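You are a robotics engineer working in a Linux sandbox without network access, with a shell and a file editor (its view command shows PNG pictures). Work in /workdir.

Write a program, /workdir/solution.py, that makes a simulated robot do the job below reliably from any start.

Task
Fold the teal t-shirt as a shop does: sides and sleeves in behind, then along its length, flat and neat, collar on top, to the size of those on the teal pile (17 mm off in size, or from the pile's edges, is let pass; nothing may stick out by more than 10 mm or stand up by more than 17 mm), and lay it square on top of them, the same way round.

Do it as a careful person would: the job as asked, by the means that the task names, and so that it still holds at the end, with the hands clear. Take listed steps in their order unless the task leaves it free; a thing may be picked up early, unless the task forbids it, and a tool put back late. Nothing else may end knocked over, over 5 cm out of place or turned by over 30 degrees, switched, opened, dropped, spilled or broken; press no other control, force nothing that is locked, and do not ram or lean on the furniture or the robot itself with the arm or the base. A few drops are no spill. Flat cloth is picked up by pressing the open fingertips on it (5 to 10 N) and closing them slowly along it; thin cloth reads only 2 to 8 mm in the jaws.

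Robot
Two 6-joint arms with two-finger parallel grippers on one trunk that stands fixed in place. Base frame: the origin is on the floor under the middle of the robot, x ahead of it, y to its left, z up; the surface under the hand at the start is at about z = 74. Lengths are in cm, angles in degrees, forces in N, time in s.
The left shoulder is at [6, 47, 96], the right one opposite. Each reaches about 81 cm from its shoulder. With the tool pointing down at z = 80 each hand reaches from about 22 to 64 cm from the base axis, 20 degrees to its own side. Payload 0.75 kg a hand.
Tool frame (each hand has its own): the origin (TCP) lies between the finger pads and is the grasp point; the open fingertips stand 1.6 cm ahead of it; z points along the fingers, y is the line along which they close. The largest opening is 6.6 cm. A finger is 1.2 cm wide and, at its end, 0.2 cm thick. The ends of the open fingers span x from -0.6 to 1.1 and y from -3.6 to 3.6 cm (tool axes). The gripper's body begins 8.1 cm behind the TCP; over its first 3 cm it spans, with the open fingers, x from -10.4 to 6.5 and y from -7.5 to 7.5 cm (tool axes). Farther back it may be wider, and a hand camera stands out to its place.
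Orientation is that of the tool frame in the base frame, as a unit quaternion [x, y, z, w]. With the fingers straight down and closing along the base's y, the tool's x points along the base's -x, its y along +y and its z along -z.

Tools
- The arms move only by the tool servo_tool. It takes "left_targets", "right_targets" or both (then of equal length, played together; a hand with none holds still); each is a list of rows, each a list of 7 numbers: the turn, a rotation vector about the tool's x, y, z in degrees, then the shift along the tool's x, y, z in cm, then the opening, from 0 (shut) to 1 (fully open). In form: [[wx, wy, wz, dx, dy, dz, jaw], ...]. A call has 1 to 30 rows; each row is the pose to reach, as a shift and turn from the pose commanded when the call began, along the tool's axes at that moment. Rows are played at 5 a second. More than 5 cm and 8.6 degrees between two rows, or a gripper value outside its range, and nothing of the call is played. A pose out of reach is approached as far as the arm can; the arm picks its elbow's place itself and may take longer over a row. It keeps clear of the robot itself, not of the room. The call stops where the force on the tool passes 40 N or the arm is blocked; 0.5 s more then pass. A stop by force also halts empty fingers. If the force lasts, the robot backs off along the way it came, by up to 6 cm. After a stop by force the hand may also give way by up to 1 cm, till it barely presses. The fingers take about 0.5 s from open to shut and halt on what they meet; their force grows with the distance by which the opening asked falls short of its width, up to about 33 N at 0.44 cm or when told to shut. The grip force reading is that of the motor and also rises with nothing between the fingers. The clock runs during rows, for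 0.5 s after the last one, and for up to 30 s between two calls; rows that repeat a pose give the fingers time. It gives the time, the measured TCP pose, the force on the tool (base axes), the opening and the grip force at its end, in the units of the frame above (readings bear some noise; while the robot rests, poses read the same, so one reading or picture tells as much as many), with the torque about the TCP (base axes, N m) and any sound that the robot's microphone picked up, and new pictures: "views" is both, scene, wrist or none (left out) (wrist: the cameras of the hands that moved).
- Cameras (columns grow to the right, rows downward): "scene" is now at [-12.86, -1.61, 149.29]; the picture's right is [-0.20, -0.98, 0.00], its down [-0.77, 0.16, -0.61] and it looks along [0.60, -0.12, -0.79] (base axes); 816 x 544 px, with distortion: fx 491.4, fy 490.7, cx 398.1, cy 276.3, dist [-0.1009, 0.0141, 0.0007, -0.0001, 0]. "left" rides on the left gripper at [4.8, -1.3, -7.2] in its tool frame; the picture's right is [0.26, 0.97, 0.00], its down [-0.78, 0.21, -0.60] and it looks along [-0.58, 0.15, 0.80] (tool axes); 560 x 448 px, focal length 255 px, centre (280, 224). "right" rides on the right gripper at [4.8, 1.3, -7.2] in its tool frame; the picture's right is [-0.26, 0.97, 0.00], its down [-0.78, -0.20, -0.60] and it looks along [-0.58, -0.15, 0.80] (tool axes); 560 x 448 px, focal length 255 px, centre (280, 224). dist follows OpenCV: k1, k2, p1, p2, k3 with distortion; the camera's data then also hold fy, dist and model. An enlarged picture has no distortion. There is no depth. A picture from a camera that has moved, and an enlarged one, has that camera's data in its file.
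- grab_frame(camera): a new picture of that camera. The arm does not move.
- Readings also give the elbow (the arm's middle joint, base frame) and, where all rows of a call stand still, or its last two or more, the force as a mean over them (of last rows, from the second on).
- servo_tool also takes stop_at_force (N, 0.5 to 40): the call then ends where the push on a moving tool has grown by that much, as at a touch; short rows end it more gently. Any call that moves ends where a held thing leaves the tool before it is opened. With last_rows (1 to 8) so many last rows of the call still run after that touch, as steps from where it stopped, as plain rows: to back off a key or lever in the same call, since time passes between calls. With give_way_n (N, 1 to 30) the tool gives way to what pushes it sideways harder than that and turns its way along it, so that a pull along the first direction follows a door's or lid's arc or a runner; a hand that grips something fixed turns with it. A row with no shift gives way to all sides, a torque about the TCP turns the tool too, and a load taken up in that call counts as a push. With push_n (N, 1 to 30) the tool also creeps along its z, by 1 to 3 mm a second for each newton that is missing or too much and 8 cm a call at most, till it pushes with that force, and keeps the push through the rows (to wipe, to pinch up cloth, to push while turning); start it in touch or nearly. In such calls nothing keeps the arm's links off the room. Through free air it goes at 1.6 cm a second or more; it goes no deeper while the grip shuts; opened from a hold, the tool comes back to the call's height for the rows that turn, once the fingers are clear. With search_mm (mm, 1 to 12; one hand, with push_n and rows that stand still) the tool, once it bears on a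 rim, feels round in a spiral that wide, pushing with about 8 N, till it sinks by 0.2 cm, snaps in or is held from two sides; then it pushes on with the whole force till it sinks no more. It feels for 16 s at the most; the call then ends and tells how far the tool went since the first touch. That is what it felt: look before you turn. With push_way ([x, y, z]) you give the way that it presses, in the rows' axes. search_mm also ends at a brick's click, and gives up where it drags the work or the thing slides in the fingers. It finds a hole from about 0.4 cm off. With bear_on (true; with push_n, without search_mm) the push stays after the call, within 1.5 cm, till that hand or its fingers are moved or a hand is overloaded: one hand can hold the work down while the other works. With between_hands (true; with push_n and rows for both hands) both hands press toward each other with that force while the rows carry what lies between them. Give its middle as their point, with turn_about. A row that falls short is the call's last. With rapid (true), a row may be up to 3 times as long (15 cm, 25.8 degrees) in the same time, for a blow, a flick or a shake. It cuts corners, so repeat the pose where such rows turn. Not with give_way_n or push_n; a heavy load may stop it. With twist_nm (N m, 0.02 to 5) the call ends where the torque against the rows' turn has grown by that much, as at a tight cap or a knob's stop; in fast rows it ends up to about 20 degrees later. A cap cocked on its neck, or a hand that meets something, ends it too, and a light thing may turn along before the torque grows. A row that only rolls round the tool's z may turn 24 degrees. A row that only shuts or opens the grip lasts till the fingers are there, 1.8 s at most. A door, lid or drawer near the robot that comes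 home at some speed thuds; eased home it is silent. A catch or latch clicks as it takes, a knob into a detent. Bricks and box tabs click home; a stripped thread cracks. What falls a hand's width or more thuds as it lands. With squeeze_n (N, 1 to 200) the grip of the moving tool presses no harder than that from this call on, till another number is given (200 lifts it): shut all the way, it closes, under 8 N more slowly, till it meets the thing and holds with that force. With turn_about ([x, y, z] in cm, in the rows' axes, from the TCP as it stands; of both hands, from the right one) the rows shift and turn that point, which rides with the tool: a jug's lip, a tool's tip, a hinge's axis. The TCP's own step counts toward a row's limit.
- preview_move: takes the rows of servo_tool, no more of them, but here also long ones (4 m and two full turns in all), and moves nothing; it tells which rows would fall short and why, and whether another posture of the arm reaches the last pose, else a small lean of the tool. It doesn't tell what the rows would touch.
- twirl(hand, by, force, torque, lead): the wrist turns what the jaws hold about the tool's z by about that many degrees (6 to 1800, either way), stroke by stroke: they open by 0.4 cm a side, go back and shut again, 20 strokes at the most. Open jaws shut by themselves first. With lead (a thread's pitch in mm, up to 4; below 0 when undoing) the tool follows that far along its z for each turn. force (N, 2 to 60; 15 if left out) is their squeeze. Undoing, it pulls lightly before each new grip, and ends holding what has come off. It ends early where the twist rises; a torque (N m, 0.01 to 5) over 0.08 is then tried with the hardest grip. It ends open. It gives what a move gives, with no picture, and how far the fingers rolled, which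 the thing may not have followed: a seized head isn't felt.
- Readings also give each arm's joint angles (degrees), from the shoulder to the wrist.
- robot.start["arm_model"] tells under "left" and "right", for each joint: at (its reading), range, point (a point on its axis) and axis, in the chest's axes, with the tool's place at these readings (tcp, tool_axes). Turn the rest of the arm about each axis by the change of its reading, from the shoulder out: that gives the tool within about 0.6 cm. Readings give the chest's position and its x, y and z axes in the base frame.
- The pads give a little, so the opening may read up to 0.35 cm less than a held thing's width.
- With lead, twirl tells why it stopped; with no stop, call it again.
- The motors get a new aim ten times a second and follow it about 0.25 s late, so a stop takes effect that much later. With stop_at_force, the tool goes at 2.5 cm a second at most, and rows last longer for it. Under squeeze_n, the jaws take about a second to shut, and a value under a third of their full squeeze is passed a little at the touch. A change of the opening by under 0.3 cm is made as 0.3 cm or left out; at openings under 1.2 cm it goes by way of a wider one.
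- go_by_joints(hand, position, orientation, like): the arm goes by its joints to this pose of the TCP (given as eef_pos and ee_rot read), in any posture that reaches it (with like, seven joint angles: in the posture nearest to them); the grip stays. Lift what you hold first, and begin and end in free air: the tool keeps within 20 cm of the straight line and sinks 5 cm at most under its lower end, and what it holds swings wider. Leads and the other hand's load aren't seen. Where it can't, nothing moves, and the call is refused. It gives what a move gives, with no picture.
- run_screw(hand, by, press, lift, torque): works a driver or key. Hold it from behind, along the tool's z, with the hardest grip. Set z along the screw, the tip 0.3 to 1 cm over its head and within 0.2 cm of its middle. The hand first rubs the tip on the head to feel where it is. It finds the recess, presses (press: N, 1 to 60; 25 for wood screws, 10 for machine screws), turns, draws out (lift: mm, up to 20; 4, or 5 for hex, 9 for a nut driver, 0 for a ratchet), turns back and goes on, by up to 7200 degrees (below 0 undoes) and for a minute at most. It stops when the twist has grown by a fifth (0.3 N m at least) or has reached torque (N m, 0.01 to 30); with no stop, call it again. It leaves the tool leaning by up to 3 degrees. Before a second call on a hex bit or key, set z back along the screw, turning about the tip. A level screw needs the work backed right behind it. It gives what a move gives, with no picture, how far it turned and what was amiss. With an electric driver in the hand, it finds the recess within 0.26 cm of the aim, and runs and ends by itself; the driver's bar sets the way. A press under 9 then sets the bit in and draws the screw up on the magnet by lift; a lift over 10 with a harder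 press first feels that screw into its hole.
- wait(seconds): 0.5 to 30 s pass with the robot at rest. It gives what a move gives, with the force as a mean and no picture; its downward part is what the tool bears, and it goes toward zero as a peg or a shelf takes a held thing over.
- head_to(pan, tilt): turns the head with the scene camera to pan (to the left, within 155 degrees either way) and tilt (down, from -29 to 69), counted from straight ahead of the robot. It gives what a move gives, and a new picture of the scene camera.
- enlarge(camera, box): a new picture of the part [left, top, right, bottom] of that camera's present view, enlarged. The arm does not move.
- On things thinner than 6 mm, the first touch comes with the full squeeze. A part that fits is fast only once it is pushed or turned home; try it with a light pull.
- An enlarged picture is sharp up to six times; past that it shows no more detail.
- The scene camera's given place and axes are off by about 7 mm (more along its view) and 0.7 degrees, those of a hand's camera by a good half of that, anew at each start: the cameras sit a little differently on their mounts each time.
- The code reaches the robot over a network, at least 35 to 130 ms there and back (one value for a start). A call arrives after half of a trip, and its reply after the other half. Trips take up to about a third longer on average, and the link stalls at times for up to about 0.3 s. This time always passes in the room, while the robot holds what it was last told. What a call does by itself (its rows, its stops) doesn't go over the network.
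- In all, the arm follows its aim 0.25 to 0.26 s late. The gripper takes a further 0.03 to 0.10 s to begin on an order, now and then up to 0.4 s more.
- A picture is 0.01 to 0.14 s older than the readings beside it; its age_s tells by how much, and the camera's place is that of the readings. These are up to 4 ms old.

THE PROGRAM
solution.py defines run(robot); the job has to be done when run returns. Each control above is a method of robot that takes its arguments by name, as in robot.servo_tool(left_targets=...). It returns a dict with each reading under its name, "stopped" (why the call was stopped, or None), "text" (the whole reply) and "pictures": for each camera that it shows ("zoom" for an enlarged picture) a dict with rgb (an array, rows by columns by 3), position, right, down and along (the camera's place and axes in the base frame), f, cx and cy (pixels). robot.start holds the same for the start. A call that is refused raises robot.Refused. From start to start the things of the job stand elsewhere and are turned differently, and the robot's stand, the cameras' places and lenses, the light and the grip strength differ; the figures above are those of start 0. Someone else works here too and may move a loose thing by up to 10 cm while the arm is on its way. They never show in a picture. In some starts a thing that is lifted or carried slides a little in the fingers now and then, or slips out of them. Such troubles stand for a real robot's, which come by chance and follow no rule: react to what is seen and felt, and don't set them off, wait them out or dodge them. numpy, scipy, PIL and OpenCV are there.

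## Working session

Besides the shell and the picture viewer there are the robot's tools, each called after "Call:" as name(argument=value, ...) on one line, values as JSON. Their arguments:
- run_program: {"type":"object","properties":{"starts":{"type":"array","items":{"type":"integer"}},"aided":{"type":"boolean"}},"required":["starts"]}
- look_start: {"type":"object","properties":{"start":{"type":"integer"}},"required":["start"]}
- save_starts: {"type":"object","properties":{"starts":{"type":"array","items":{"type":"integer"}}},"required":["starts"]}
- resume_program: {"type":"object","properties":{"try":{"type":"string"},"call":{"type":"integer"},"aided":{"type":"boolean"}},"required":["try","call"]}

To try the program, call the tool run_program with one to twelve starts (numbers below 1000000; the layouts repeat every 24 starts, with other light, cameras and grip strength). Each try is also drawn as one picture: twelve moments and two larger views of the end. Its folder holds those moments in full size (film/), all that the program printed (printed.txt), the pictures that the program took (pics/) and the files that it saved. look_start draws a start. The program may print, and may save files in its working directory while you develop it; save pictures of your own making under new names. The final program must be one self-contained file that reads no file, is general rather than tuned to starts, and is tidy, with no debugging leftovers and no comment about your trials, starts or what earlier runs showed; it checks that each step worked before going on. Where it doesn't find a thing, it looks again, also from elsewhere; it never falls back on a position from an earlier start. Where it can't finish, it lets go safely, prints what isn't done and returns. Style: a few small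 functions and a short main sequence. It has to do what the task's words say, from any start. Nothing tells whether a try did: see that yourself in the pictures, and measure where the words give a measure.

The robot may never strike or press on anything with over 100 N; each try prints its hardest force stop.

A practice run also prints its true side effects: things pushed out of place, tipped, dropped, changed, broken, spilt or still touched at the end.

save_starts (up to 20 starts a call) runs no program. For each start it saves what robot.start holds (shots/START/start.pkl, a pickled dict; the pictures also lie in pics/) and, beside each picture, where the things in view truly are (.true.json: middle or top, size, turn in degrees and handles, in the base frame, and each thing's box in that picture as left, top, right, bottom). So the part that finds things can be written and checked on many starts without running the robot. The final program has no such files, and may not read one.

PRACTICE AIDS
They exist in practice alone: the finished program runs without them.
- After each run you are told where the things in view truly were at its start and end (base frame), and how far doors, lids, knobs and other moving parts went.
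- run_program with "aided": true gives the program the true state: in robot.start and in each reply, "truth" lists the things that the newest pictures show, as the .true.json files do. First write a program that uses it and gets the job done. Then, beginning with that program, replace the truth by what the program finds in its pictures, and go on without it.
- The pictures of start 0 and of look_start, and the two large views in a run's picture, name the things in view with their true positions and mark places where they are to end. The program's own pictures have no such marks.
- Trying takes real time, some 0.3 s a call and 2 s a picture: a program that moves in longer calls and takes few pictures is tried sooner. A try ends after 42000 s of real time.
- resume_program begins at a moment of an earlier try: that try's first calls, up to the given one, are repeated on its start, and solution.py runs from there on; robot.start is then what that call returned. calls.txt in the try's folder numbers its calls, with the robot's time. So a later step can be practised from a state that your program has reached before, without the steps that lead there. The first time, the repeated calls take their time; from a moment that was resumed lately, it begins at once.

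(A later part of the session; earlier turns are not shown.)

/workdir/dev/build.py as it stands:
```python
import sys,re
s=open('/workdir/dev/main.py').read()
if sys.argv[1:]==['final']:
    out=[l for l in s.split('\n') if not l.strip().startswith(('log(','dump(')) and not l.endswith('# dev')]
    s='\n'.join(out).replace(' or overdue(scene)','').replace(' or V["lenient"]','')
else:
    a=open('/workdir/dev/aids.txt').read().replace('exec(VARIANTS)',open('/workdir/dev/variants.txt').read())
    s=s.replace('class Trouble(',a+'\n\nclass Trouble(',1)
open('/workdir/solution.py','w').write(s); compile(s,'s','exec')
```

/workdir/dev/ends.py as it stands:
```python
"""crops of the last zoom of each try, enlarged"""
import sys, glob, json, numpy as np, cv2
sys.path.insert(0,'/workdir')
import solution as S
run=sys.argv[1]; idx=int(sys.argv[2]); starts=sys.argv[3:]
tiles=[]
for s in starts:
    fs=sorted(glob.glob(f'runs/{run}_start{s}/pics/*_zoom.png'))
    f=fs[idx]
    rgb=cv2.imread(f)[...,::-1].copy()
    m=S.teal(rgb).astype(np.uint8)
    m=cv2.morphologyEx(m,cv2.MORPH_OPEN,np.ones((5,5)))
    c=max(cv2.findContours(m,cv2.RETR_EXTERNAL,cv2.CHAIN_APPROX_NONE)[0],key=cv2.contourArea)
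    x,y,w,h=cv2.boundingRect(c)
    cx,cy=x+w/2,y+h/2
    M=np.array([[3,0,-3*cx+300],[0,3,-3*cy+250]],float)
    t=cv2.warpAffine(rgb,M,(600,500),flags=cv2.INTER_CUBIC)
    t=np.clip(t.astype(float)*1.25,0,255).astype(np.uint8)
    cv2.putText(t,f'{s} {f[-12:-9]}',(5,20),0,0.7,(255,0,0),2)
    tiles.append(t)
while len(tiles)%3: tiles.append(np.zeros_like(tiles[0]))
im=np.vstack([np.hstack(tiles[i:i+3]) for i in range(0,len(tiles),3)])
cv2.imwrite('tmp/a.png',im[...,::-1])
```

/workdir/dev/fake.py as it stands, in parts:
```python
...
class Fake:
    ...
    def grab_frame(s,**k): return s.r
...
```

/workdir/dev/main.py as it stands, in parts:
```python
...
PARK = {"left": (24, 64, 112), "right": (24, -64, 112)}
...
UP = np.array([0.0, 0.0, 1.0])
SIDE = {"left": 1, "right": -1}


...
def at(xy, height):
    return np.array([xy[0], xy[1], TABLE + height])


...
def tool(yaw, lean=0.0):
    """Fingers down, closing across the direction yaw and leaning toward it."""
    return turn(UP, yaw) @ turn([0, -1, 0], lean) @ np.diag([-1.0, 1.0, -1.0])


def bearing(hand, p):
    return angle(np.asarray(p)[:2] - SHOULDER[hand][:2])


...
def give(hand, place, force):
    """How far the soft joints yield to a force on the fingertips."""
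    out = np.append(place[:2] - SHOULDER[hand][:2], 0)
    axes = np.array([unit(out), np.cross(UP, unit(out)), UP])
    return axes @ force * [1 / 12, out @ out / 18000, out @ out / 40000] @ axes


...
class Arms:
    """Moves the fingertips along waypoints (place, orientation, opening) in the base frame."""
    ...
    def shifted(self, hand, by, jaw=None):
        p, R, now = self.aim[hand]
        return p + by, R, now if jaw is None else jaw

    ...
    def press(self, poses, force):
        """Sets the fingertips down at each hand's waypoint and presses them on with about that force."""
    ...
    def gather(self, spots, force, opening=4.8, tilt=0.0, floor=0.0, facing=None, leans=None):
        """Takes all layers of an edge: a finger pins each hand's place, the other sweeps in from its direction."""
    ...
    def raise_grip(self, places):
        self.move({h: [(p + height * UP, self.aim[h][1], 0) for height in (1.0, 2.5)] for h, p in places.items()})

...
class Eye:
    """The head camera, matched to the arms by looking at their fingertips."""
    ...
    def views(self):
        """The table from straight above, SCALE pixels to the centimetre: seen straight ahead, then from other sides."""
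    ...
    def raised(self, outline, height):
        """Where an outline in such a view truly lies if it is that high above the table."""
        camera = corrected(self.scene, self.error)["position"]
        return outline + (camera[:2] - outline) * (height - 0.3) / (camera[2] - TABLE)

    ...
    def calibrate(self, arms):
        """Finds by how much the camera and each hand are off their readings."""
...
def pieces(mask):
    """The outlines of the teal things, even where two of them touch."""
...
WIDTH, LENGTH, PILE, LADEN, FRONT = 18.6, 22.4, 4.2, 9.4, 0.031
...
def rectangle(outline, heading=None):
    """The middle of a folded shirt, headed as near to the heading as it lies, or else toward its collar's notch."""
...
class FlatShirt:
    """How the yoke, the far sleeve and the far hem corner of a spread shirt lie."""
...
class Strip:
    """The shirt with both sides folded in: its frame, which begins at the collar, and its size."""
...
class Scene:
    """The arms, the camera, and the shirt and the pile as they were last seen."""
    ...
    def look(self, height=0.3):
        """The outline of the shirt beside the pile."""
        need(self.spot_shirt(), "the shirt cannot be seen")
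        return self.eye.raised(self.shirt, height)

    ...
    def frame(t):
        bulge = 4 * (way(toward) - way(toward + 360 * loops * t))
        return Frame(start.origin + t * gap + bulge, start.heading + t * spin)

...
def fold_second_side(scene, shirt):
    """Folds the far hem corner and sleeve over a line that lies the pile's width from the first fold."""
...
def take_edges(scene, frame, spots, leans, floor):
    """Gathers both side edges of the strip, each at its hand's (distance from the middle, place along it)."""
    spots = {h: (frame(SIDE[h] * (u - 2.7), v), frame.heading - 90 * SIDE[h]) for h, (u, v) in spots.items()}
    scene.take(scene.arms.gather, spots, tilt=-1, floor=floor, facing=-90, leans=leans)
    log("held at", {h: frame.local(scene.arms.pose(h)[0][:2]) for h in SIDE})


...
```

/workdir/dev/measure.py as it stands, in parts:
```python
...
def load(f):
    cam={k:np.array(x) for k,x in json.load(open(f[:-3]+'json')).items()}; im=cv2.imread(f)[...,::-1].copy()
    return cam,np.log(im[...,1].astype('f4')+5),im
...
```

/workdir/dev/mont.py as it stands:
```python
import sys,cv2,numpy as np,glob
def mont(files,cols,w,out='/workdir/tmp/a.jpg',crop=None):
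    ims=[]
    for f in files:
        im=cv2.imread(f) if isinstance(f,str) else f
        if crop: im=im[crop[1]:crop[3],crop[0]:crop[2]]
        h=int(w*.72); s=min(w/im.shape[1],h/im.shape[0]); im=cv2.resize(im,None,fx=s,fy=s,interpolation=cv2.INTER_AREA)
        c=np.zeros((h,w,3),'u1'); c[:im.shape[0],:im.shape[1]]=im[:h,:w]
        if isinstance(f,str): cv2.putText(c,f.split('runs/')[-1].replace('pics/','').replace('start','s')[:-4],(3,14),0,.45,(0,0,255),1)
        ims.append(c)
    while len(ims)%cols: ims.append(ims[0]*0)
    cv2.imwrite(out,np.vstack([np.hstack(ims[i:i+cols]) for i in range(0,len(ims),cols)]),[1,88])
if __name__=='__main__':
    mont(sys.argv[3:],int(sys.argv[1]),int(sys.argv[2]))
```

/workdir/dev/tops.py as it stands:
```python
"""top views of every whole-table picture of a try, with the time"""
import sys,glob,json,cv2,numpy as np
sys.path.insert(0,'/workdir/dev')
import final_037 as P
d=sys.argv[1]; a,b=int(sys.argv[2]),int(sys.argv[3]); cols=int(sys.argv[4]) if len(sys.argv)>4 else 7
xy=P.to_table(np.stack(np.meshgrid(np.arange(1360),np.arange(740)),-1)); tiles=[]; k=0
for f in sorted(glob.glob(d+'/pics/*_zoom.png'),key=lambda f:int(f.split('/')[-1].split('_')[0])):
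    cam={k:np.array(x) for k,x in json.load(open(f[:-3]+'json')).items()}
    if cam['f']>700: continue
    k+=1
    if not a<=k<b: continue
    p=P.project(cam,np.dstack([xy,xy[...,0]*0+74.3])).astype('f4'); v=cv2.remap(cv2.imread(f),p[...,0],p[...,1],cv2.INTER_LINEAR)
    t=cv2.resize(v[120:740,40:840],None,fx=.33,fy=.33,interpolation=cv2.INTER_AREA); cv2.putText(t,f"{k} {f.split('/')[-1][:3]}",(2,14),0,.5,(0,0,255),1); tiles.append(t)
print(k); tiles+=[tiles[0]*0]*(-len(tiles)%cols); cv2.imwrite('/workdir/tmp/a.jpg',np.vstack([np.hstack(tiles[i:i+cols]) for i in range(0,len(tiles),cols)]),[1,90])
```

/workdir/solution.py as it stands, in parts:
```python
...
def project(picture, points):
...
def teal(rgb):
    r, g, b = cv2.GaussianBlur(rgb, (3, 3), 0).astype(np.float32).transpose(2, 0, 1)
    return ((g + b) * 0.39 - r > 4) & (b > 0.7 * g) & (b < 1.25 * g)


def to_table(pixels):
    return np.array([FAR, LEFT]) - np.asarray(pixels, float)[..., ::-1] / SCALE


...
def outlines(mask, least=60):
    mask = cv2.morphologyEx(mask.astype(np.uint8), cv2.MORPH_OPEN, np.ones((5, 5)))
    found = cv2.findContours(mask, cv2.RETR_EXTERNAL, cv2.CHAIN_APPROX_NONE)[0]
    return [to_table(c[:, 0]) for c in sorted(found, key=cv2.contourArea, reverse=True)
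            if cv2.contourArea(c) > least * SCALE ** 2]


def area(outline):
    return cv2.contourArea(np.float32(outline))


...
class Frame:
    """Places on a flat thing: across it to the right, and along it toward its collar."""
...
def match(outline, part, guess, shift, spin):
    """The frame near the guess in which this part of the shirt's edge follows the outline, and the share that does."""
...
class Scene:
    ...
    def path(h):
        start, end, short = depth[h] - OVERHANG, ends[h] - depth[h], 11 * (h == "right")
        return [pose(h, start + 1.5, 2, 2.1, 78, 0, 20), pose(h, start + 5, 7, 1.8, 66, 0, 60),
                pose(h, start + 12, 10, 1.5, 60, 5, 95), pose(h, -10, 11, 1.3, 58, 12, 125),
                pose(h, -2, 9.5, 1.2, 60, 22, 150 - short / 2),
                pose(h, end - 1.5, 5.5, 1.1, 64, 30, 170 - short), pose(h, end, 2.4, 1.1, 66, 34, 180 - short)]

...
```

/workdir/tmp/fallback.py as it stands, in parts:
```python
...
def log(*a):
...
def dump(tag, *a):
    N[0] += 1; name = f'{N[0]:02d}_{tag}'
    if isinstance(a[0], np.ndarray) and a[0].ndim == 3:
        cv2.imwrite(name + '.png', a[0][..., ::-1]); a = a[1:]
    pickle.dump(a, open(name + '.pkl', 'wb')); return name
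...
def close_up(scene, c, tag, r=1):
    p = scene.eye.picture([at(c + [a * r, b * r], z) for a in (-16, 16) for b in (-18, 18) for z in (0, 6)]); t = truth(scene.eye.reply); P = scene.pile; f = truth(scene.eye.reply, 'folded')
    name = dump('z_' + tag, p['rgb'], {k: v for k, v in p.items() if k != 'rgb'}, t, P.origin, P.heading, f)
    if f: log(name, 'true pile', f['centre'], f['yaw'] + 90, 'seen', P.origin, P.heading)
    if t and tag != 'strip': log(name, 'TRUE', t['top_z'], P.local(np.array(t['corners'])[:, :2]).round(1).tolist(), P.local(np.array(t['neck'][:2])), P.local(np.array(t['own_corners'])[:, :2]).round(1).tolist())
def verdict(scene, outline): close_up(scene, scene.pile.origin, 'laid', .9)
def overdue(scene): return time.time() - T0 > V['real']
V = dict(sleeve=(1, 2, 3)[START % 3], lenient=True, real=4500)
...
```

```bash
cd /workdir; for f in $(grep -l MISS runs/03[3456]_start*/log.txt); do n=$(grep -c MISS $f); echo "== $f $n"; if [ $n -lt 5 ]; then grep -B5 -A8 -m1 MISS $f | sed 's/r \[.*| l/l/' | cut -c1-170; fi; done
```

```text
== runs/034_start105/log.txt 1
  t=185.2 | l [65.5 29.6  2.6] e[ 0.3 -0.   0.5] lean28 F[2 0 1] T[ 0.01  0.08 -0.05] o4.77 g0
  t=186.2 | l [65.2 29.6 -0.3] e[ 0.5 -0.1  1.1] lean28 F[2 1 6] T[ 0.    0.22 -0.08] o4.78 g0
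  t=186.9 | r [55.4 -1.7 -1.5] e[0.4 0.3 1.7] lean30 F[-2 -3  7] T[-0.01  0.18  0.08] o4.78 g0
  t=188.8 | l [62.7 28.8 -0.3] e[0.9 0.  1.1] lean28 F[10  0 10] T[-0.02  0.04  0.  ] o0.13 g33
  t=189.8 | l [63.2 29.   3. ] e[-0.6  0.  -2.2] lean28 F[ 1  0 -1] T[-0.04 -0.09  0.04] o0.00 g25
[3838|190] MISS ['left']
  t=191.2 | l [63.2 29.   9. ] e[-0.5  0.  -2.4] lean28 F[-1  1 -3] T[-0.03 -0.05  0.03] o4.59 g0
  t=192.5 | l [64.7 28.9  8.8] e[0.  0.1 0.3] lean26 F[-4  1  1] T[ 0.01  0.04 -0.04] o4.90 g0
  t=193.7 | l [64.7 28.9  2.6] e[0.3 0.1 0.5] lean26 F[2 0 1] T[ 0.03  0.12 -0.06] o4.90 g0
  t=194.8 | l [64.4 28.8 -0.7] e[0.6 0.  1.4] lean26 F[-4  2 10] T[ 0.05  0.25 -0.05] o4.90 g1
  t=196.2 | l [61.8 28.3 -0.7] e[1.1 0.  1.4] lean26 F[10 -1 11] T[ 0.06  0.08 -0.06] o0.19 g28
  t=197.1 | l [62.3 28.6  3. ] e[-0.7 -0.  -2.2] lean26 F[ 0  0 -2] T[-0.03 -0.15  0.05] o0.18 g27
[4048|197] 10_z_held true pile [41.9, -21.2, 77.1] -82.0 seen [ 42.3  -21.09] -81.55246639251709
  t=200.9 | l [36.1 30.   1.6] e[ 0.5 -0.2  0.6] lean16 F[1 0 2] T[0.09 0.04 0.06] o0.18 g27 | r [42.8  0.3  1.6] e[ 0.2 -0.1 -0.1] lean25 F[ 3  4 -1] T[-0.1   0.07 -0.14
== runs/035_start109/log.txt 1
  t=390.9 | l [33.4 44.3  8.3] e[ 0.2 -0.2  0.6] lean0 F[0 0 2] T[0.02 0.06 0.04] o4.55 g0
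  t=392.1 | l [33.4 44.3  2.1] e[ 0.4 -0.3  0.5] lean0 F[1 0 2] T[ 0.03  0.14 -0.03] o4.55 g0
  t=393.0 | l [33.  44.6 -0.4] e[ 0.6 -0.3  0.8] lean0 F[-3  0 19] T[ 0.02  0.62 -0.04] o4.62 g2
  t=394.0 | l [33.  44.6 -0.4] e[ 0.6 -0.3  0.7] lean0 F[-1  0 16] T[-0.02  0.19  0.  ] o0.00 g20
  t=395.0 | l [33.4 44.3  2.8] e[-0.7 -0.2 -0.7] lean0 F[-1  0 -4] T[-0.02 -0.15  0.01] o0.00 g20
[8403|395] MISS ['left']
  t=396.5 | l [33.4 44.3  8.8] e[-0.5 -0.2 -0.9] lean0 F[ 0  1 -4] T[-0.02 -0.12  0.  ] o4.62 g0
  t=397.7 | l [33.7 43.4  8.3] e[ 0.4 -0.2  0.8] lean0 F[0 0 2] T[0.   0.12 0.04] o4.62 g0
  t=398.9 | l [33.7 43.4  2.1] e[ 0.5 -0.3  0.6] lean0 F[1 0 2] T[ 0.    0.13 -0.03] o4.62 g0
  t=399.8 | l [33.3 43.7 -0.6] e[ 0.7 -0.5  1. ] lean0 F[-1 -1 21] T[ 0.02  0.66 -0.02] o4.69 g2
  t=401.2 | l [33.3 43.7 -0.6] e[ 0.8 -0.5  0.9] lean0 F[ 0  0 20] T[0.03 0.22 0.  ] o0.24 g26
  t=402.1 | l [33.7 43.4  2.8] e[-0.6 -0.2 -0.5] lean0 F[ 0  0 -4] T[-0.03 -0.12  0.04] o0.21 g26
  t=406.3 | l [62. 50. 54.] e[ 0.2  0.5 -0. ] lean55 F[-8  0 -8] T[-0.01 -0.15 -0.05] o0.21 g26
  t=410.3 | l [31.  10.   2.5] e[0.3 0.3 0.7] lean0 F[-3  4  0] T[-0.05 -0.1  -0.01] o0.21 g26
== runs/035_start112/log.txt 1
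  t=248.0 | l [46.2  9.8  8.6] e[-0.1  0.   0.6] lean16 F[-2  2  1] T[ 0.06  0.04 -0.01] o4.79 g0 | r [29.7  9.8  8.6] e[-0.  -0.7 -0.5] lean16 F[-2 -4  1] T[-0.12  0.02 
  t=249.3 | l [46.2  9.8  2.4] e[ 0.2 -0.2  0.6] lean16 F[ 1 -2  1] T[ 0.1   0.09 -0.05] o4.79 g0 | r [29.7  9.8  2.4] e[ 0.2 -0.3 -0.4] lean16 F[1 2 1] T[-0.15  0.04  0.
  t=250.4 | l [46.  10.  -0.4] e[ 0.5 -0.6  1.2] lean16 F[ 1  1 10] T[ 0.11  0.25 -0.05] o4.79 g1 | r [29.5 10.1  0.4] e[ 0.2 -0.4  0. ] lean16 F[-3 -8  9] T[-0.22 -0.13 
  t=251.9 | l [43.4  9.8 -0.5] e[ 1.1 -0.5  1.1] lean16 F[ 8 -3 12] T[ 0.07 -0.03 -0.07] o0.40 g3 | r [32.5  9.9  0.4] e[-0.5  0.2  0. ] lean16 F[-5 -8  7] T[ 0.1  -0.04 
  t=253.5 | l [43.8  9.8  3. ] e[-0.6  0.3 -1.9] lean16 F[ 2 -1 -3] T[-0.06 -0.07  0.04] o0.00 g24 | r [32.1  9.8  3. ] e[-0.6 -0.6 -2.6] lean16 F[ 3  8 -1] T[ 0.16 -0.07
[4414|254] MISS ['left']
  t=255.0 | l [43.8  9.8  9. ] e[-0.6  0.4 -2.3] lean16 F[ 0  1 -3] T[-0.08 -0.09  0.03] o4.62 g0 stops so far: 1, the hardest at 40 N
  t=256.2 | l [45.9 10.7  8.6] e[-0.2 -0.4  0.6] lean16 F[ 1 -1  2] T[ 0.05  0.09 -0.02] o4.62 g0 stops so far: 1, the hardest at 40 N
  t=257.5 | l [45.9 10.7  2.4] e[-0.1 -0.4  0.4] lean16 F[1 0 1] T[ 0.08  0.06 -0.04] o4.62 g0 stops so far: 1, the hardest at 40 N
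  t=258.8 | l [46.  11.1 -0.4] e[ 0.3 -0.7  1.2] lean16 F[-2  0 11] T[0.06 0.34 0.02] o4.65 g0 stops so far: 1, the hardest at 40 N
  t=260.2 | l [43.4 10.9 -0.5] e[ 1.2 -0.4  1.1] lean16 F[ 7 -4 12] T[ 0.13  0.02 -0.07] o0.49 g7 stops so far: 1, the hardest at 40 N
  t=261.9 | l [43.5 10.7  3. ] e[-0.4  0.3 -1.8] lean16 F[ 4 -3 -3] T[-0.02 -0.09  0.02] o0.20 g32 stops so far: 1, the hardest at 40 N
[4738|262] held at {'left': array([  5.31, -38.88]), 'right': array([ -6.18, -40.85])}
  t=264.5 | l [45.4 -5.   8.7] e[-0.2  0.3 -0.2] lean25 F[-5  6  0] T[ 0.08  0.1  -0.06] o0.20 g32 | r [32.2 -5.   8.7] e[-0.6 -0.4 -2. ] lean18 F[ 2  5 -2] T[-0.17  0.11
== runs/035_start115/log.txt 1
  t=175.7 | l [64.4 27.6  2.6] e[0.1 0.2 0.4] lean26 F[-6  2  2] T[ 0.06  0.12 -0.06] o4.80 g0
  t=176.7 | l [64.3 27.4 -0.3] e[0.2 0.  0.5] lean26 F[-2  0  1] T[ 0.07  0.15 -0.05] o4.80 g0
  t=177.4 | l [64.3 27.4 -1. ] e[ 0.3 -0.1  1.2] lean26 F[-9  4  8] T[ 0.02  0.34 -0.07] o4.82 g1
  t=178.9 | l [61.8 26.8 -1. ] e[ 0.8 -0.1  1.2] lean26 F[10 -1 10] T[ 0.03  0.12 -0.06] o0.13 g33
  t=179.9 | l [62.1 27.2  3. ] e[-0.7  0.1 -2.2] lean26 F[ 1  0 -3] T[-0.03 -0.12  0.08] o0.00 g26
[3226|180] MISS ['left']
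  t=181.2 | l [62.1 27.2  9. ] e[-0.5  0.  -2.2] lean26 F[ 0  0 -3] T[-0.02 -0.12  0.03] o4.64 g0
  t=182.5 | l [63.6 27.   8.7] e[-0.1 -0.   0.7] lean22 F[2 1 2] T[ 0.    0.11 -0.04] o4.64 g0
  t=183.7 | l [63.6 27.   2.5] e[ 0.2 -0.   0.7] lean22 F[2 0 1] T[ 0.03  0.1  -0.02] o4.64 g0
  t=184.6 | l [63.4 27.  -0.8] e[ 0.3 -0.1  1. ] lean22 F[-5  2  6] T[ 0.08  0.24 -0.07] o4.64 g1
  t=185.4 | l [63.4 27.  -1.3] e[ 0.4 -0.2  1.5] lean22 F[-8  2 10] T[ 0.06  0.41 -0.06] o4.66 g0
  t=186.8 | l [60.9 26.5 -1.3] e[ 1.1 -0.1  1.5] lean22 F[10 -2 11] T[ 0.02  0.08 -0.05] o0.20 g15
  t=187.7 | l [61.2 26.7  3. ] e[-0.6  0.2 -2. ] lean22 F[ 3 -1 -3] T[-0.02 -0.16  0.08] o0.20 g16
[3394|188] 10_z_held true pile [40.8, -22.3, 77.1] -86.0 seen [ 40.9  -22.42] -85.55875539779663
== runs/036_start124/log.txt 42
== runs/036_start129/log.txt 9
```

```bash
cd /workdir; for f in runs/03[45]_start*/log.txt; do awk -v F=$f '/first fold/{p=1;n=0;delete L;next} p{L[n++]=$0} /z_held|MISS/{if(p){s=L[n-4]; sub(/.*\| l /,"",s); t=L[n-3]; sub(/.*\| l /,"",t); u=L[n-2]; sub(/.*\| l /,"",u); sub(/.*o/,"o",u); sub(/ o.*/,"",s); print substr(F,6,12), s, "||", t, "||", u, ($0~/MISS/?"MISS":"")}; p=0}' $f; done | cut -c1-220
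```

```text
034_start100 [65.1 31.5 -0.3] e[ 0.2 -0.7  1.2] lean24 F[-6  0  9] T[ 0.02  0.36 -0.07] || [62.6 30.9 -0.3] e[ 0.9 -0.3  1.2] lean24 F[10 -1 10] T[ 0.03  0.07 -0.06] o0.23 g13 || o0.23 g13 
034_start102 [62.6 28.5 -0.9] e[ 0.5 -0.5  1. ] lean20 F[-3  1  9] T[ 0.09  0.35 -0.06] || [60.1 28.3 -0.9] e[ 1.  -0.4  0.9] lean20 F[ 4  0 10] T[-0.05 -0.06  0.04] o0.19 g23 stops so far: 1, the hardest at 40 N || o fa
034_start103 [66.  29.1 -0.5] e[ 0.3 -0.5  1.3] lean28 F[ 2 -1  5] T[ 0.    0.23 -0.13] || [63.5 28.  -0.5] e[ 0.9 -0.2  1.3] lean28 F[11  0 10] T[ 0.    0.11 -0.09] o0.20 g29 || o0.20 g29 
034_start104 [64.4 30.3 -0.5] e[ 0.3 -0.4  1.5] lean24 F[-6  2 10] T[ 0.06  0.39 -0.07] || [61.9 29.7 -0.5] e[ 0.9 -0.2  1.4] lean24 F[10  0 12] T[ 0.05  0.09 -0.12] o0.19 g33 || o0.18 g33 
034_start105   t=186.9 | r [55.4 -1.7 -1.5] e[0.4 0.3 1.7] lean30 F[-2 -3  7] T[-0.01  0.18  0.08] || [62.7 28.8 -0.3] e[0.9 0.  1.1] lean28 F[10  0 10] T[-0.02  0.04  0.  ] o0.13 g33 || o0.00 g25 MISS
034_start107 [66.1 29.  -0.3] e[ 0.  -0.3  0.8] lean28 F[-10   2   7] T[-0.01  0.26 -0.11] || [63.6 28.  -0.3] e[ 0.8 -0.2  0.9] lean28 F[11 -1  9] T[ 0.01  0.13 -0.05] o0.19 g34 || o0.19 g33 
034_start97/ [65.3 30.5 -0.2] e[-0.2 -0.2  0.4] lean28 F[-9  1  6] T[ 0.    0.24 -0.08] || [62.8 29.9 -0.2] e[ 0.6 -0.2  0.4] lean28 F[ 9 -1  8] T[-0.04  0.06  0.01] o0.21 g25 || o0.21 g24 
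034_start98/ [64.3 30.1 -1. ] e[ 0.3 -0.3  1.2] lean24 F[-3  0  8] T[ 0.02  0.3  -0.06] || [61.8 29.6 -1. ] e[ 0.8 -0.2  1.1] lean24 F[10  0 10] T[ 0.    0.13 -0.04] o0.18 g31 || o0.18 g31 
035_start108 [63.7 28.4 -0.3] e[ 0.1 -0.5  0.5] lean24 F[-2  0  6] T[ 0.08  0.25 -0.07] || [61.2 28.  -0.3] e[ 0.6 -0.3  0.5] lean24 F[11  0  8] T[ 0.    0.11 -0.03] o0.20 g25 || o0.20 g25 
035_start109   t=181.9 | r [56.2 -3.8 -0.9] e[0.5 0.1 1.5] lean28 F[-7 -5  9] T[-0.04  0.29  0.09] || [63.  26.6 -0.7] e[ 1.1 -0.   1.9] lean28 F[10  0 12] T[ 0.09  0.02 -0.1 ] o0.17 g26 || o0.17 g26 
035_start110   t=184.5 | r [55.6 -3.8 -1.1] e[0.5 0.6 1.8] lean28 F[-3 -3  9] T[-0.01  0.27  0.09] || [61.2 25.9 -0.5] e[ 0.8 -0.3  1. ] lean28 F[11 -1 10] T[ 0.    0.16 -0.1 ] o0.18 g33 || o0.18 g33 
035_start111 [65.  28.7 -0.5] e[0.3 0.  0.9] lean26 F[-6  2  6] T[ 0.03  0.22 -0.09] || [62.5 28.  -0.5] e[ 0.8 -0.   0.9] lean26 F[10 -1  9] T[ 0.05  0.1  -0.05] o0.23 g33 || o0.23 g33 
035_start112   t=200.1 | r [55.2 -4.4 -1.4] e[0.1 0.7 1.8] lean28 F[-6 -3  9] T[-0.08  0.29  0.12] || [61.8 25.2 -0.5] e[ 0.9 -0.4  1.1] lean26 F[ 8  0 10] T[-0.01  0.03 -0.03] o0.17 g32 || o0.17 g31 
035_start113 [63.4 27.  -0.5] e[ 0.2 -0.4  0.9] lean22 F[0 0 5] T[ 0.03  0.23 -0.08] || [60.8 26.5 -0.5] e[ 0.7 -0.3  0.9] lean22 F[ 9 -2  9] T[ 0.06  0.07 -0.04] o0.19 g33 || o0.19 g33 
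035_start115 [64.3 27.4 -1. ] e[ 0.3 -0.1  1.2] lean26 F[-9  4  8] T[ 0.02  0.34 -0.07] || [61.8 26.8 -1. ] e[ 0.8 -0.1  1.2] lean26 F[10 -1 10] T[ 0.03  0.12 -0.06] o0.13 g33 || o0.00 g26 MISS
```

```bash
cd /workdir; cmp solution.py dev/final_037.py && echo same; cat dev/t_sides.txt | head -50; grep -n enlarge runs/037_start140/calls.txt | sed -n 10,30p | tr '\n' ';'; echo; python3 - <<'EOF'
import sys,glob,json,cv2,numpy as np
sys.path.insert(0,'/workdir/dev')
import final_037 as P
xy=P.to_table(np.stack(np.meshgrid(np.arange(1360),np.arange(740)),-1))
def outline(f):
    cam={k:np.array(x) for k,x in json.load(open(f[:-3]+'json')).items()}
    p=P.project(cam,np.dstack([xy,xy[...,0]*0+74.3])).astype('f4'); v=cv2.remap(cv2.imread(f),p[...,0],p[...,1],cv2.INTER_LINEAR)[...,::-1].copy()
    return max(P.outlines(P.teal(v),120),key=lambda o:o[:,1].max())
for n in (112,150,310,366,401,457,524,601,634,370,460,527,604,404,637,115,279,494):
    o=outline(f'runs/037_start140/pics/{n:03d}_zoom.png')
    y,s=P.match(o,P.YOKE|P.SLEEVE,P.Frame((50,37),41),11,12)
    a,sa=P.match(o,P.OTHER_YOKE|P.OTHER_SLEEVE,P.Frame((48,13),-41),11,15)
    b,sb=P.match(o,P.HEM,P.Frame((15.5,23),180),10,12)
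    print(n,'good',y.origin.round(),round(y.heading),round(s,2),'| A',a.origin.round(),round(a.heading),round(sa,2),'| B',b.origin.round(),round(b.heading),round(sb,2),round(P.area(o)))
EOF
```

```text
same


def restore(robot, src, look):
    error = pickle.load(open(f'/workdir/runs/{src}/02_start.pkl', 'rb'))[1]
    arms = Arms(robot)
    for h, offset in (("left", error[6:9]), ("right", error[9:])):
        arms.offset[h] = offset * [1, 1, 0]
        arms.aim[h] = np.array(PARK[h], float), tool(bearing(h, PARK[h])), 1
    scene = Scene.__new__(Scene)
    scene.arms, scene.eye, scene.height = arms, Eye(robot), PILE
    scene.eye.error = error
    d = pickle.load(open(f'/workdir/runs/{src}/{look}.pkl', 'rb'))
    scene.shirt, scene.pile = d[0], Frame(d[2], d[3])
    line = [l for l in open(f'/workdir/runs/{src}/log.txt') if '] home' in l][0].split('home')[1].replace('[', ' ').replace(']', ' ').split()
    scene.home = Frame((float(line[0]), float(line[1])), float(line[2]))
    return scene


def run(robot):
    scene = restore(robot, '031_start85', '08_fold_sides')
    outline = scene.look()
    fold_first_side(scene, FlatShirt(scene.view, outline))
    outline = scene.look()
    shirt = FlatShirt(scene.view, outline)
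    close_up(scene, shirt.top(0, -21), "one", 1.35)
    heading = fold_second_side(scene, shirt)
    strip = Strip(scene.look(0.6), heading)
    close_up(scene, strip.frame(0, -21), "strip", 1.35)
23:23 34.7 s enlarge;24:24 35.0 s enlarge;34:34 56.9 s enlarge;35:35 57.2 s enlarge;53:53 82.0 s enlarge;64:64 96.7 s enlarge;65:65 97.0 s enlarge;79:79 119.8 s enlarge;90:90 146.4 s enlarge;93:93 152.0 s enlarge;103:103 178.1 s enlarge;111:111 195.4 s enlarge;122:122 217.6 s enlarge;133:133 246.6 s enlarge;150:150 279.8 s enlarge;173:173 315.0 s enlarge;181:181 331.8 s enlarge;184:184 336.1 s enlarge;194:194 362.4 s enlarge;202:202 378.9 s enlarge;205:205 383.0 s enlarge;
112 good [43. 44.] 50 0.41 | A [47. 15.] -28 0.8 | B [ 8. 22.] 186 0.45 721
150 good [51. 39.] 41 1.0 | A [54.  9.] -37 0.23 | B [14. 19.] 193 0.56 943
310 good [51. 38.] 42 0.8 | A [58.  2.] -21 0.35 | B [14. 20.] 191 0.57 825
366 good [55. 50.] 23 0.3 | A [50. 12.] -37 0.99 | B [12. 29.] 170 0.63 774
401 good [56. 36.] 30 0.74 | A [58. 14.] -20 0.78 | B [15. 22.] 185 0.98 952
457 good [48. 43.] 45 0.24 | A [49. 13.] -35 0.93 | B [10. 29.] 172 0.59 764
524 good [54. 40.] 13 0.66 | A [49. 12.] -35 0.82 | B [10. 28.] 172 0.56 717
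601 good [53. 40.] 39 0.24 | A [51. 11.] -42 0.95 | B [14. 31.] 165 0.68 886
634 good [57. 35.] 28 0.78 | A [59. 14.] -19 0.62 | B [16. 21.] 184 0.8 1052
370 good [51. 41.] 41 0.26 | A [50. 12.] -38 0.99 | B [12. 29.] 170 0.58 928
460 good [48. 43.] 45 0.26 | A [49. 13.] -35 0.93 | B [10. 30.] 171 0.57 886
527 good [53. 50.] 23 0.33 | A [49. 12.] -35 0.94 | B [10. 28.] 172 0.59 861
604 good [53. 40.] 39 0.26 | A [51. 10.] -42 0.98 | B [14. 31.] 165 0.6 1004
404 good [56. 36.] 30 0.74 | A [57. 14.] -20 0.78 | B [15. 22.] 185 0.98 1048
637 good [57. 35.] 28 0.78 | A [59. 14.] -20 0.61 | B [16. 21.] 184 0.8 1143
115 good [43. 44.] 50 0.44 | A [47. 15.] -28 0.82 | B [ 8. 22.] 186 0.45 814
279 good [41. 35.] 45 0.37 | A [41. 14.] -54 0.38 | B [ 3. 27.] 176 0.12 572
494 good [38. 42.] 57 0.68 | A [41.  4.] -41 0.4 | B [10.  9.] 199 0.25 761
```

```bash
cd /workdir
cat > dev/t_sleeve.txt <<'EOF'


def restore(robot, tag):
    arms = Arms(robot)
    for h in SIDE:
        arms.aim[h] = np.array(PARK[h], float), tool(bearing(h, PARK[h])), 1
    scene = Scene.__new__(Scene)
    scene.arms, scene.eye, scene.height = arms, Eye(robot), PILE
    f = f'/workdir/tmp/cal_{tag}.pkl'
    if os.path.exists(f):
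        scene.eye.error = error = pickle.load(open(f, 'rb'))
        for h, offset in (("left", error[6:9]), ("right", error[9:])):
            arms.offset[h] = offset * [1, 1, 0]
            arms.aim[h] = arms.shifted(h, arms.offset[h])
    else:
        scene.eye.calibrate(arms)
        pickle.dump(scene.eye.error, open(f, 'wb'))
    view = next(scene.eye.views())
    found = sorted(pieces(teal(view))[:2], key=lambda o: -o[:, 1].mean())
    scene.shirt, scene.pile_outline = found
    scene.pile = rectangle(scene.eye.raised(scene.pile_outline, PILE / 2))
    scene.home = Frame((45, -30), 0)
    return scene


def run(robot):
    log('variant', V)
    scene = restore(robot, '140')
    outline = scene.look()
    shirt = FlatShirt(scene.view, outline)
    try:
        heading = fold_second_side(scene, shirt)
        strip = Strip(scene.look(0.6), heading)
        close_up(scene, strip.frame(0, -21), "strip", 1.35)
    except Trouble as t:
        log('TROUBLE', t)
EOF
cat > dev/variants.txt <<'EOF'
V = dict(real=99999, tilt=0)
_q = '/workdir/dev/queue.txt'
_l = [l for l in open(_q).read().split('\n') if l.strip()]
if _l and 'runs' in os.getcwd():
    V.update(eval(f'dict({_l[0]})')); open(_q, 'w').write('\n'.join(_l[1:]))
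EOF
grep -n -A14 "def gather" dev/main.py; grep -n -A24 "^def fold_second_side" dev/main.py
```

```text
243:    def gather(self, spots, force, opening=4.8, tilt=0.0, floor=0.0, facing=None, leans=None):
244-        """Takes all layers of an edge: a finger pins each hand's place, the other sweeps in from its direction."""
245-        poses, sweep = {}, {}
246-        for h, (xy, out) in spots.items():
247-            R, self.closing[h] = pinch_pose(h, xy + way(out) * opening / 2, out, tilt, facing, leans[h] if leans else 0)
248-            sweep[h] = opening / 2 * np.sign(R[:2, 1] @ way(out))
249-            poses[h] = at(xy, floor + 0.3 + 1.1 * abs(R[2, 0])) + sweep[h] * R[:, 1], R, opening / JAW
250-        self.press(poses, force)
251-        lag = {h: give(h, self.aim[h][0], 4 * np.append(way(self.closing[h]), 0)) for h in spots}
252-        self.move({h: [self.shifted(h, -t * sweep[h] * self.aim[h][1][:, 1] - lag[h], opening / JAW * jaw)
253-                       for t, jaw in ((0.2, 0.9), (0.5, 0.6), (0.8, 0.28), (0.9, 0))] for h in spots})
254-        self.raise_grip({h: at(xy, floor + 0.5) for h, (xy, _) in spots.items()})
255-
256-    def raise_grip(self, places):
257-        self.move({h: [(p + height * UP, self.aim[h][1], 0) for height in (1.0, 2.5)] for h, p in places.items()})
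967:def fold_second_side(scene, shirt):
968-    """Folds the far hem corner and sleeve over a line that lies the pile's width from the first fold."""
969-    arms, low, sleeve = scene.arms, shirt.low, shirt.sleeve
970-    body, rows = Frame(shirt.top.origin, angle(shirt.top.origin - low(0, -43.5))), np.arange(-40, -7)
971-    first = np.polyfit(rows, -breadth(body.local(shirt.outline), -1, rows), 1)
972-    shoulder, hem = (body(max(np.polyval(first, v) + WIDTH - 0.8, least), v) for v, least in ((-8, 8.3), (-40, 7)))
973-    line = Frame(shoulder, angle(shoulder - hem))
974-    log("first fold", np.polyval(first, [-8, -40]), breadth(body.local(shirt.outline), -1, rows[::3]).round(1))
975-    scene.take(arms.gather, {"right": (low(14, -41.6), low.heading - 90),
976-                             "left": (sleeve(22.2, -11.5), line.heading - 90)})
977-    goals = {}
978-    for h, beyond in (("left", 0.7), ("right", -0.5)):
979-        u, v = line.local(arms.place(h))
980-        spin = np.clip(2 * wrap(line.heading - 90 - arms.closing[h]), -90, 90)
981-        goals[h] = line(-u - beyond, v), spin, min(u + 1, 7.5)
982-    close_up(scene, line(0, -12), "held", 1.0)  # dev
983-    fold_over(arms, goals, line.heading + 90, 25, 1.0)
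984-    wrist_left(scene)  # dev
985-    arms.release(*SIDE, toward=dict.fromkeys(SIDE, line.heading + 90))
986-    return line.heading
987-
988-
989-def fold_sides(scene):
990-    """Folds both sides and sleeves in behind. A shirt that lies face down, or is badly folded, is turned over first."""
991-    folded = False
```

```bash
cd /workdir; python3 - <<'EOF'
s=open('dev/main.py').read()
s=s.replace('''def gather(self, spots, force, opening=4.8, tilt=0.0, floor=0.0, facing=None, leans=None):''','''def gather(self, spots, force, opening=4.8, tilts=NONE, floor=0.0, facing=None, leans=NONE):''')
s=s.replace('''out, tilt, facing, leans[h] if leans else 0)''','''out, tilts[h], facing, leans[h])''')
s=s.replace('''SIDE = {"left": 1, "right": -1}
''','''SIDE, NONE = {"left": 1, "right": -1}, {"left": 0, "right": 0}
''')
s=s.replace('''        self.press(poses, force)
        lag = {h: give(h, self.aim''','''        self.press(poses, force)
        peek(self, "down")  # dev
        lag = {h: give(h, self.aim''')
s=s.replace('''        self.raise_grip({h: at(xy, floor + 0.5) for h, (xy, _) in spots.items()})
''','''        peek(self, "shut")  # dev
        self.raise_grip({h: at(xy, floor + 0.5) for h, (xy, _) in spots.items()})
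        peek(self, "up")  # dev
''')
s=s.replace('''spots, tilt=-1, floor=floor''','''spots, tilts=dict.fromkeys(SIDE, -1), floor=floor''')
s=s.replace('''"left": (sleeve(22.2, -11.5), line.heading - 90)})''','''"left": (sleeve(*V["spot"]), line.heading - 90)}, tilts={"left": V["tilt"], "right": 0})''')
open('dev/main.py','w').write(s)
a=open('dev/aids.txt').read()
if 'def peek' not in a:
    a=a.replace('def overdue','''def peek(arms, tag):
    if V.get('peek'): dump('p_' + tag, arms.robot.grab_frame(camera='left')['pictures']['left']['rgb'])
def overdue''')
    open('dev/aids.txt','w').write(a)
EOF
sed -i 's/^V = dict(real=99999, tilt=0)/V = dict(real=99999, tilt=0, spot=(22.2, -11.5), peek=1)/' dev/variants.txt
printf 'tilt=0\ntilt=4\n' > dev/queue.txt
python3 dev/build.py && cat dev/t_sleeve.txt >> solution.py && python3 -c "compile(open('solution.py').read(),'s','exec')"; grep -n "V\[" solution.py; cat dev/dry2.py | head -50; grep -n "reply" dev/main.py | grep dev
```

```text
65:def overdue(scene): return time.time() - T0 > V['real']
1034:                             "left": (sleeve(*V["spot"]), line.heading - 90)}, tilts={"left": V["tilt"], "right": 0})
# dry2.py START view1 view2 ... : plays spread() on recorded views (e.g. 035s119:07), pile already aside
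import sys,os,numpy as np,pickle,re,cv2,glob
n=int(sys.argv[1]); os.makedirs(f'/workdir/tmp/dry_start{n}',exist_ok=True); os.chdir(f'/workdir/tmp/dry_start{n}'); sys.path[:0]=['/workdir','/workdir/dev']
import solution as S,fake
from solution import *
S.dump=lambda t,*a:t; r=fake.Fake(n%24); Q=sys.argv[2:]
for h in SHOULDER: r.r[h+'_ft_force']=[0,0,9]
def look(self,height=.3):
    if not Q: raise KeyboardInterrupt
    d,k=Q.pop(0).split(':'); f=glob.glob(f"/workdir/runs/{d.replace('s','_start')}/{k}_*.pkl")[0]
    self.view=cv2.imread(f[:-3]+'png')[...,::-1]; self.shirt=pickle.load(open(f,'rb'))[0]; S.log('LOOK',d,k); return self.shirt
Scene.look=look; Scene.spot_shirt=lambda s:look(s) is not None; S.slide_pile=lambda *a:S.log('SLIDE'); S.close_up=S.wrist_left=lambda *a:0; arms=Arms(r); arms.reply=r.r; arms.park(*SIDE); sc=Scene.__new__(Scene); sc.arms=arms; sc.height=PILE; sc.pile=ASIDE; sc.home=Frame((0,0),0)
try: fold_shirt(sc)
except KeyboardInterrupt: pass
print('\n'.join(re.sub(r' e\[.*?\]| [FT]\[.*?\]| g\d+','',l)[:170] for l in open('log.txt').read().split('\n') if 'stretch' not in l and (os.environ.get('ALL') or '!!' in l or l.startswith('[') or 'MISS' in l)))
339:        self.reply = reply  # dev
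```

Call:
resume_program(try="037_start140", call=150, aided=true)

```text
start 140: the program ran to its end; ended at 341 s after 48 calls; force stops 0; side effects: te pile was pushed out of place; picture: runs/038_start140/film.png
truly, at the start (base frame, cm): teal t-shirt middle [46.8, -10.6, 76.2], its own corners (two of the hem, then the upper outer ends) [[41.9, -13.3, 74.3], [47.2, -10.0, 74.2], [50.5, -16.6, 74.1], [41.7, 0.6, 74.1]], the middle of its top edge [51.2, -6.8, 74.2], 22% lying open; folded teal t-shirt middle [41.0, -39.8, 77.1], turned -89.0 degrees; folded teal t-shirt middle [42.0, -39.4, 75.0], turned -91.0 degrees
truly, at the end (base frame, cm): teal t-shirt middle [38.9, 18.6, 74.7], its own corners (two of the hem, then the upper outer ends) [[39.8, -3.4, 75.1], [35.5, -3.8, 74.8], [43.7, 26.5, 75.2], [34.5, 28.3, 76.1]], the middle of its top edge [40.5, 38.5, 74.2], 52% lying open; brown carton right bottom flap middle [27.8, 85.0, 74.5], turned to -0.0 degrees (shut 90.0, open 0.0)
truly, parts that move: brown carton right bottom flap turns from 90 (shut) to 0 (open) degrees: -0 at the start, -0 to -0 on the way, -0 at the end; brown carton back bottom flap turns from 90 (shut) to 0 (open) degrees: 0 at the start, 0 to 0 on the way, 0 at the end; brown carton right wall turns from 90 (shut) to 0 (open) degrees: 2 at the start, 2 to 2 on the way, 2 at the end
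```

```bash
cd /workdir; ls runs/038_start140; sed -n '/first fold/,$p' runs/038_start140/log.txt | sed 's/r \[.*| l/l/' | cut -c1-150; python3 -c "
import pickle;print(pickle.load(open('tmp/cal_140.pkl','rb')).round(2))"; python3 dev/mont.py 4 450 runs/038_start140/*_p_*.png runs/038_start140/*_z_*.png runs/038_start140/*_w_*.png
```

```text
01_cal.pkl
02_run.pkl
02_run.png
03_p_down.pkl
03_p_down.png
04_p_shut.pkl
04_p_shut.png
05_p_up.pkl
05_p_up.png
06_p_down.pkl
06_p_down.png
07_p_shut.pkl
07_p_shut.png
08_p_up.pkl
08_p_up.png
09_z_held.pkl
09_z_held.png
10_w_left.pkl
10_w_left.png
11_run.pkl
11_run.png
12_z_strip.pkl
12_z_strip.png
calls.txt
film
film.png
log.txt
pics
printed.txt
solution.py
[3118|312] first fold [ -9.83 -10.74] [10.6 10.6 10.5 10.5 10.5 10.5 10.5 10.4 10.1  9.9  9.7]
  t=316.2 | l [64.8 29.3  8.7] e[-0.5  0.3  0.2] lean24 F[-10   2   0] T[ 0.03  0.11 -0.02] o4.77 g0
  t=317.4 | l [64.8 29.3  2.5] e[ 0.  -0.   0.8] lean24 F[ 2 -1  2] T[ 0.03  0.1  -0.08] o4.77 g0
  t=318.6 | l [64.8 29.3 -0.7] e[-0.  -0.1  1.1] lean24 F[-10   3   7] T[ 0.08  0.11 -0.02] o4.74 g0
  t=320.7 | l [62.3 28.6 -0.7] e[ 0.9 -0.1  1.2] lean24 F[11 -1 10] T[ 0.01  0.06 -0.07] o0.00 g23
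  t=322.0 | l [62.5 28.8  3. ] e[-0.6 -0.1 -2. ] lean24 F[ 8 -2 -4] T[ 0.01 -0.13  0.08] o0.00 g23
[3197|322] MISS ['left']
  t=323.6 | l [62.5 28.8  9. ] e[-0.7 -0.  -2.4] lean24 F[-2  0 -3] T[-0.08 -0.11  0.05] o4.64 g0
  t=324.9 | l [64.  28.5  8.7] e[-0.1 -0.1  0.7] lean24 F[-1  0  2] T[ 0.04  0.11 -0.05] o4.64 g0
  t=326.1 | l [64.  28.5  2.5] e[-0.1 -0.1  0.4] lean24 F[-5  1  2] T[ 0.05  0.11 -0.06] o4.64 g0
  t=327.2 | l [64.1 28.6 -0.5] e[-0.1 -0.3  1. ] lean24 F[-12   3   8] T[0.13 0.07 0.02] o4.83 g0
  t=328.7 | l [61.6 28.2 -0.5] e[ 0.7 -0.3  1. ] lean24 F[11 -1  9] T[ 0.06  0.1  -0.07] o0.26 g33
  t=330.0 | l [61.7 28.2  3. ] e[-0.4 -0.1 -2. ] lean24 F[ 9 -2 -4] T[-0.01 -0.15  0.08] o0.26 g33
[3308|330] 09_z_held true pile [41.6, -22.4, 77.1] -88.0 seen [ 41.89 -22.44] -87.7542474269867
  t=333.9 | l [36.6 29.2  1.6] e[ 0.5 -0.1  0.7] lean16 F[ 1 -1  3] T[0.11 0.08 0.08] o0.26 g33 | r [41.8 -2.2  1.6] e[ 0.4 -0.2  0.4] lean25 F[2 3 1]
  t=335.0 | l [36.1 29.4  0.9] e[ 0.5 -0.2  0.6] lean16 F[ 2 -1  3] T[0.09 0.08 0.05] o0.26 g33 | r [41.4 -2.   1.2] e[ 0.5 -0.1  0.6] lean25 F[1 2 2]
  t=337.4 | l [33.1 29.5  7.9] e[-0.3  0.4 -0.7] lean16 F[-2  1 -4] T[-0.09 -0.09 -0.06] o2.94 g0 | r [38.4 -1.9  8.2] e[-0.1 -0.9 -1.9] lean25 F[ 0 -
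  t=341.0 | l [24. 64. 38.] e[-0.2 -0.1 -0.5] lean0 F[-3 -3 -3] T[ 0.1  -0.04  0.01] o6.59 g0 | r [ 24. -64.  38.] e[-0.3  0.1 -0.3] lean0 F[-3  2 -5]
[3433|341]   pile? [37.9  17.24] [ 88.9  726.6    0.94]
[3433|341]   pile? [ 41.89 -22.44] [-87.73 395.69   0.88]
[3433|341] look 11_run area 763 top_z 77.0
[3433|341] strip [39.61 39.6 ] [88.4  43.75 17.86  0.33] True [7.8 8.6 8.8 9.  9.  9.2 9.2 9.1 9.  9.  8.9 8.8 8.8 8.6] [8.8 8.9 8.9 9.  9.  8.9 8.8 8
[3434|341] 12_z_strip top_z 77.0
[ 0.51  0.19 -1.53  0.99  0.19  0.47  0.06 -0.03 -0.04 -0.09  0.16  0.13]
```

View /workdir/tmp/a.jpg

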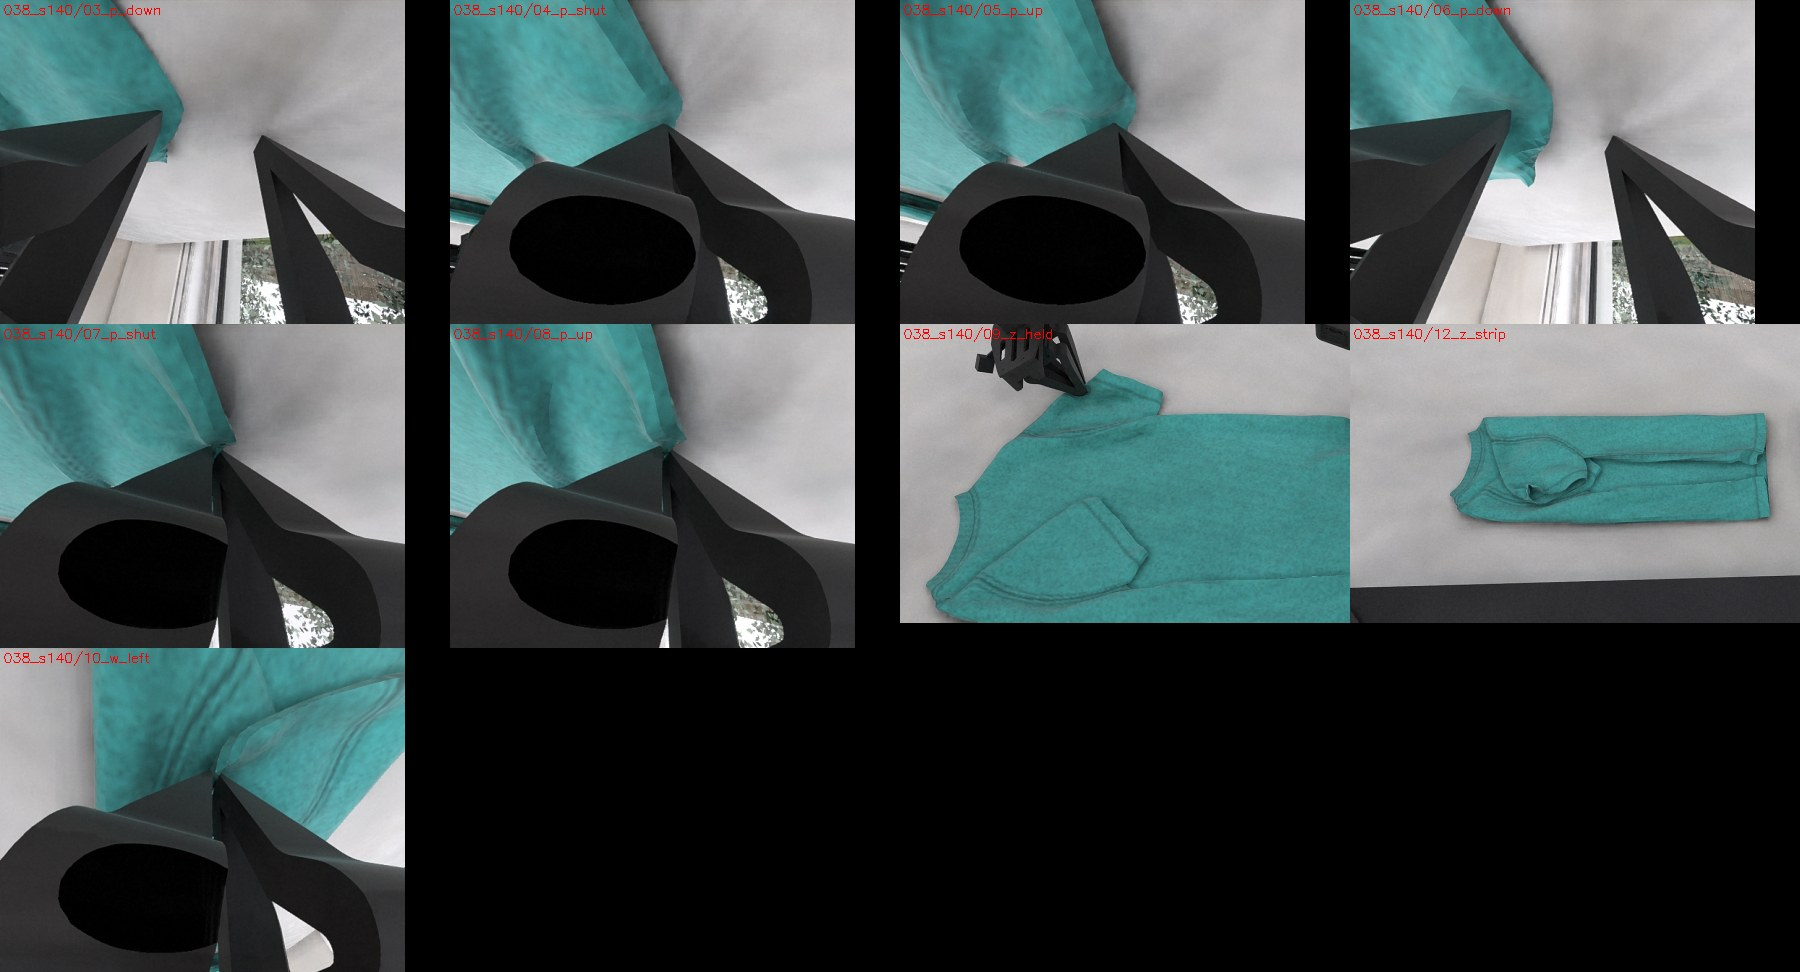

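```bash
cd /workdir; printf 'spot=(21.0,-11.6)\ntilt=-3\nspot=(21.0,-11.6),tilt=-2\nspot=(19.8,-11.8),tilt=-2\n' > dev/queue.txt; cat dev/queue.txt
```

```text
spot=(21.0,-11.6)
tilt=-3
spot=(21.0,-11.6),tilt=-2
spot=(19.8,-11.8),tilt=-2
```

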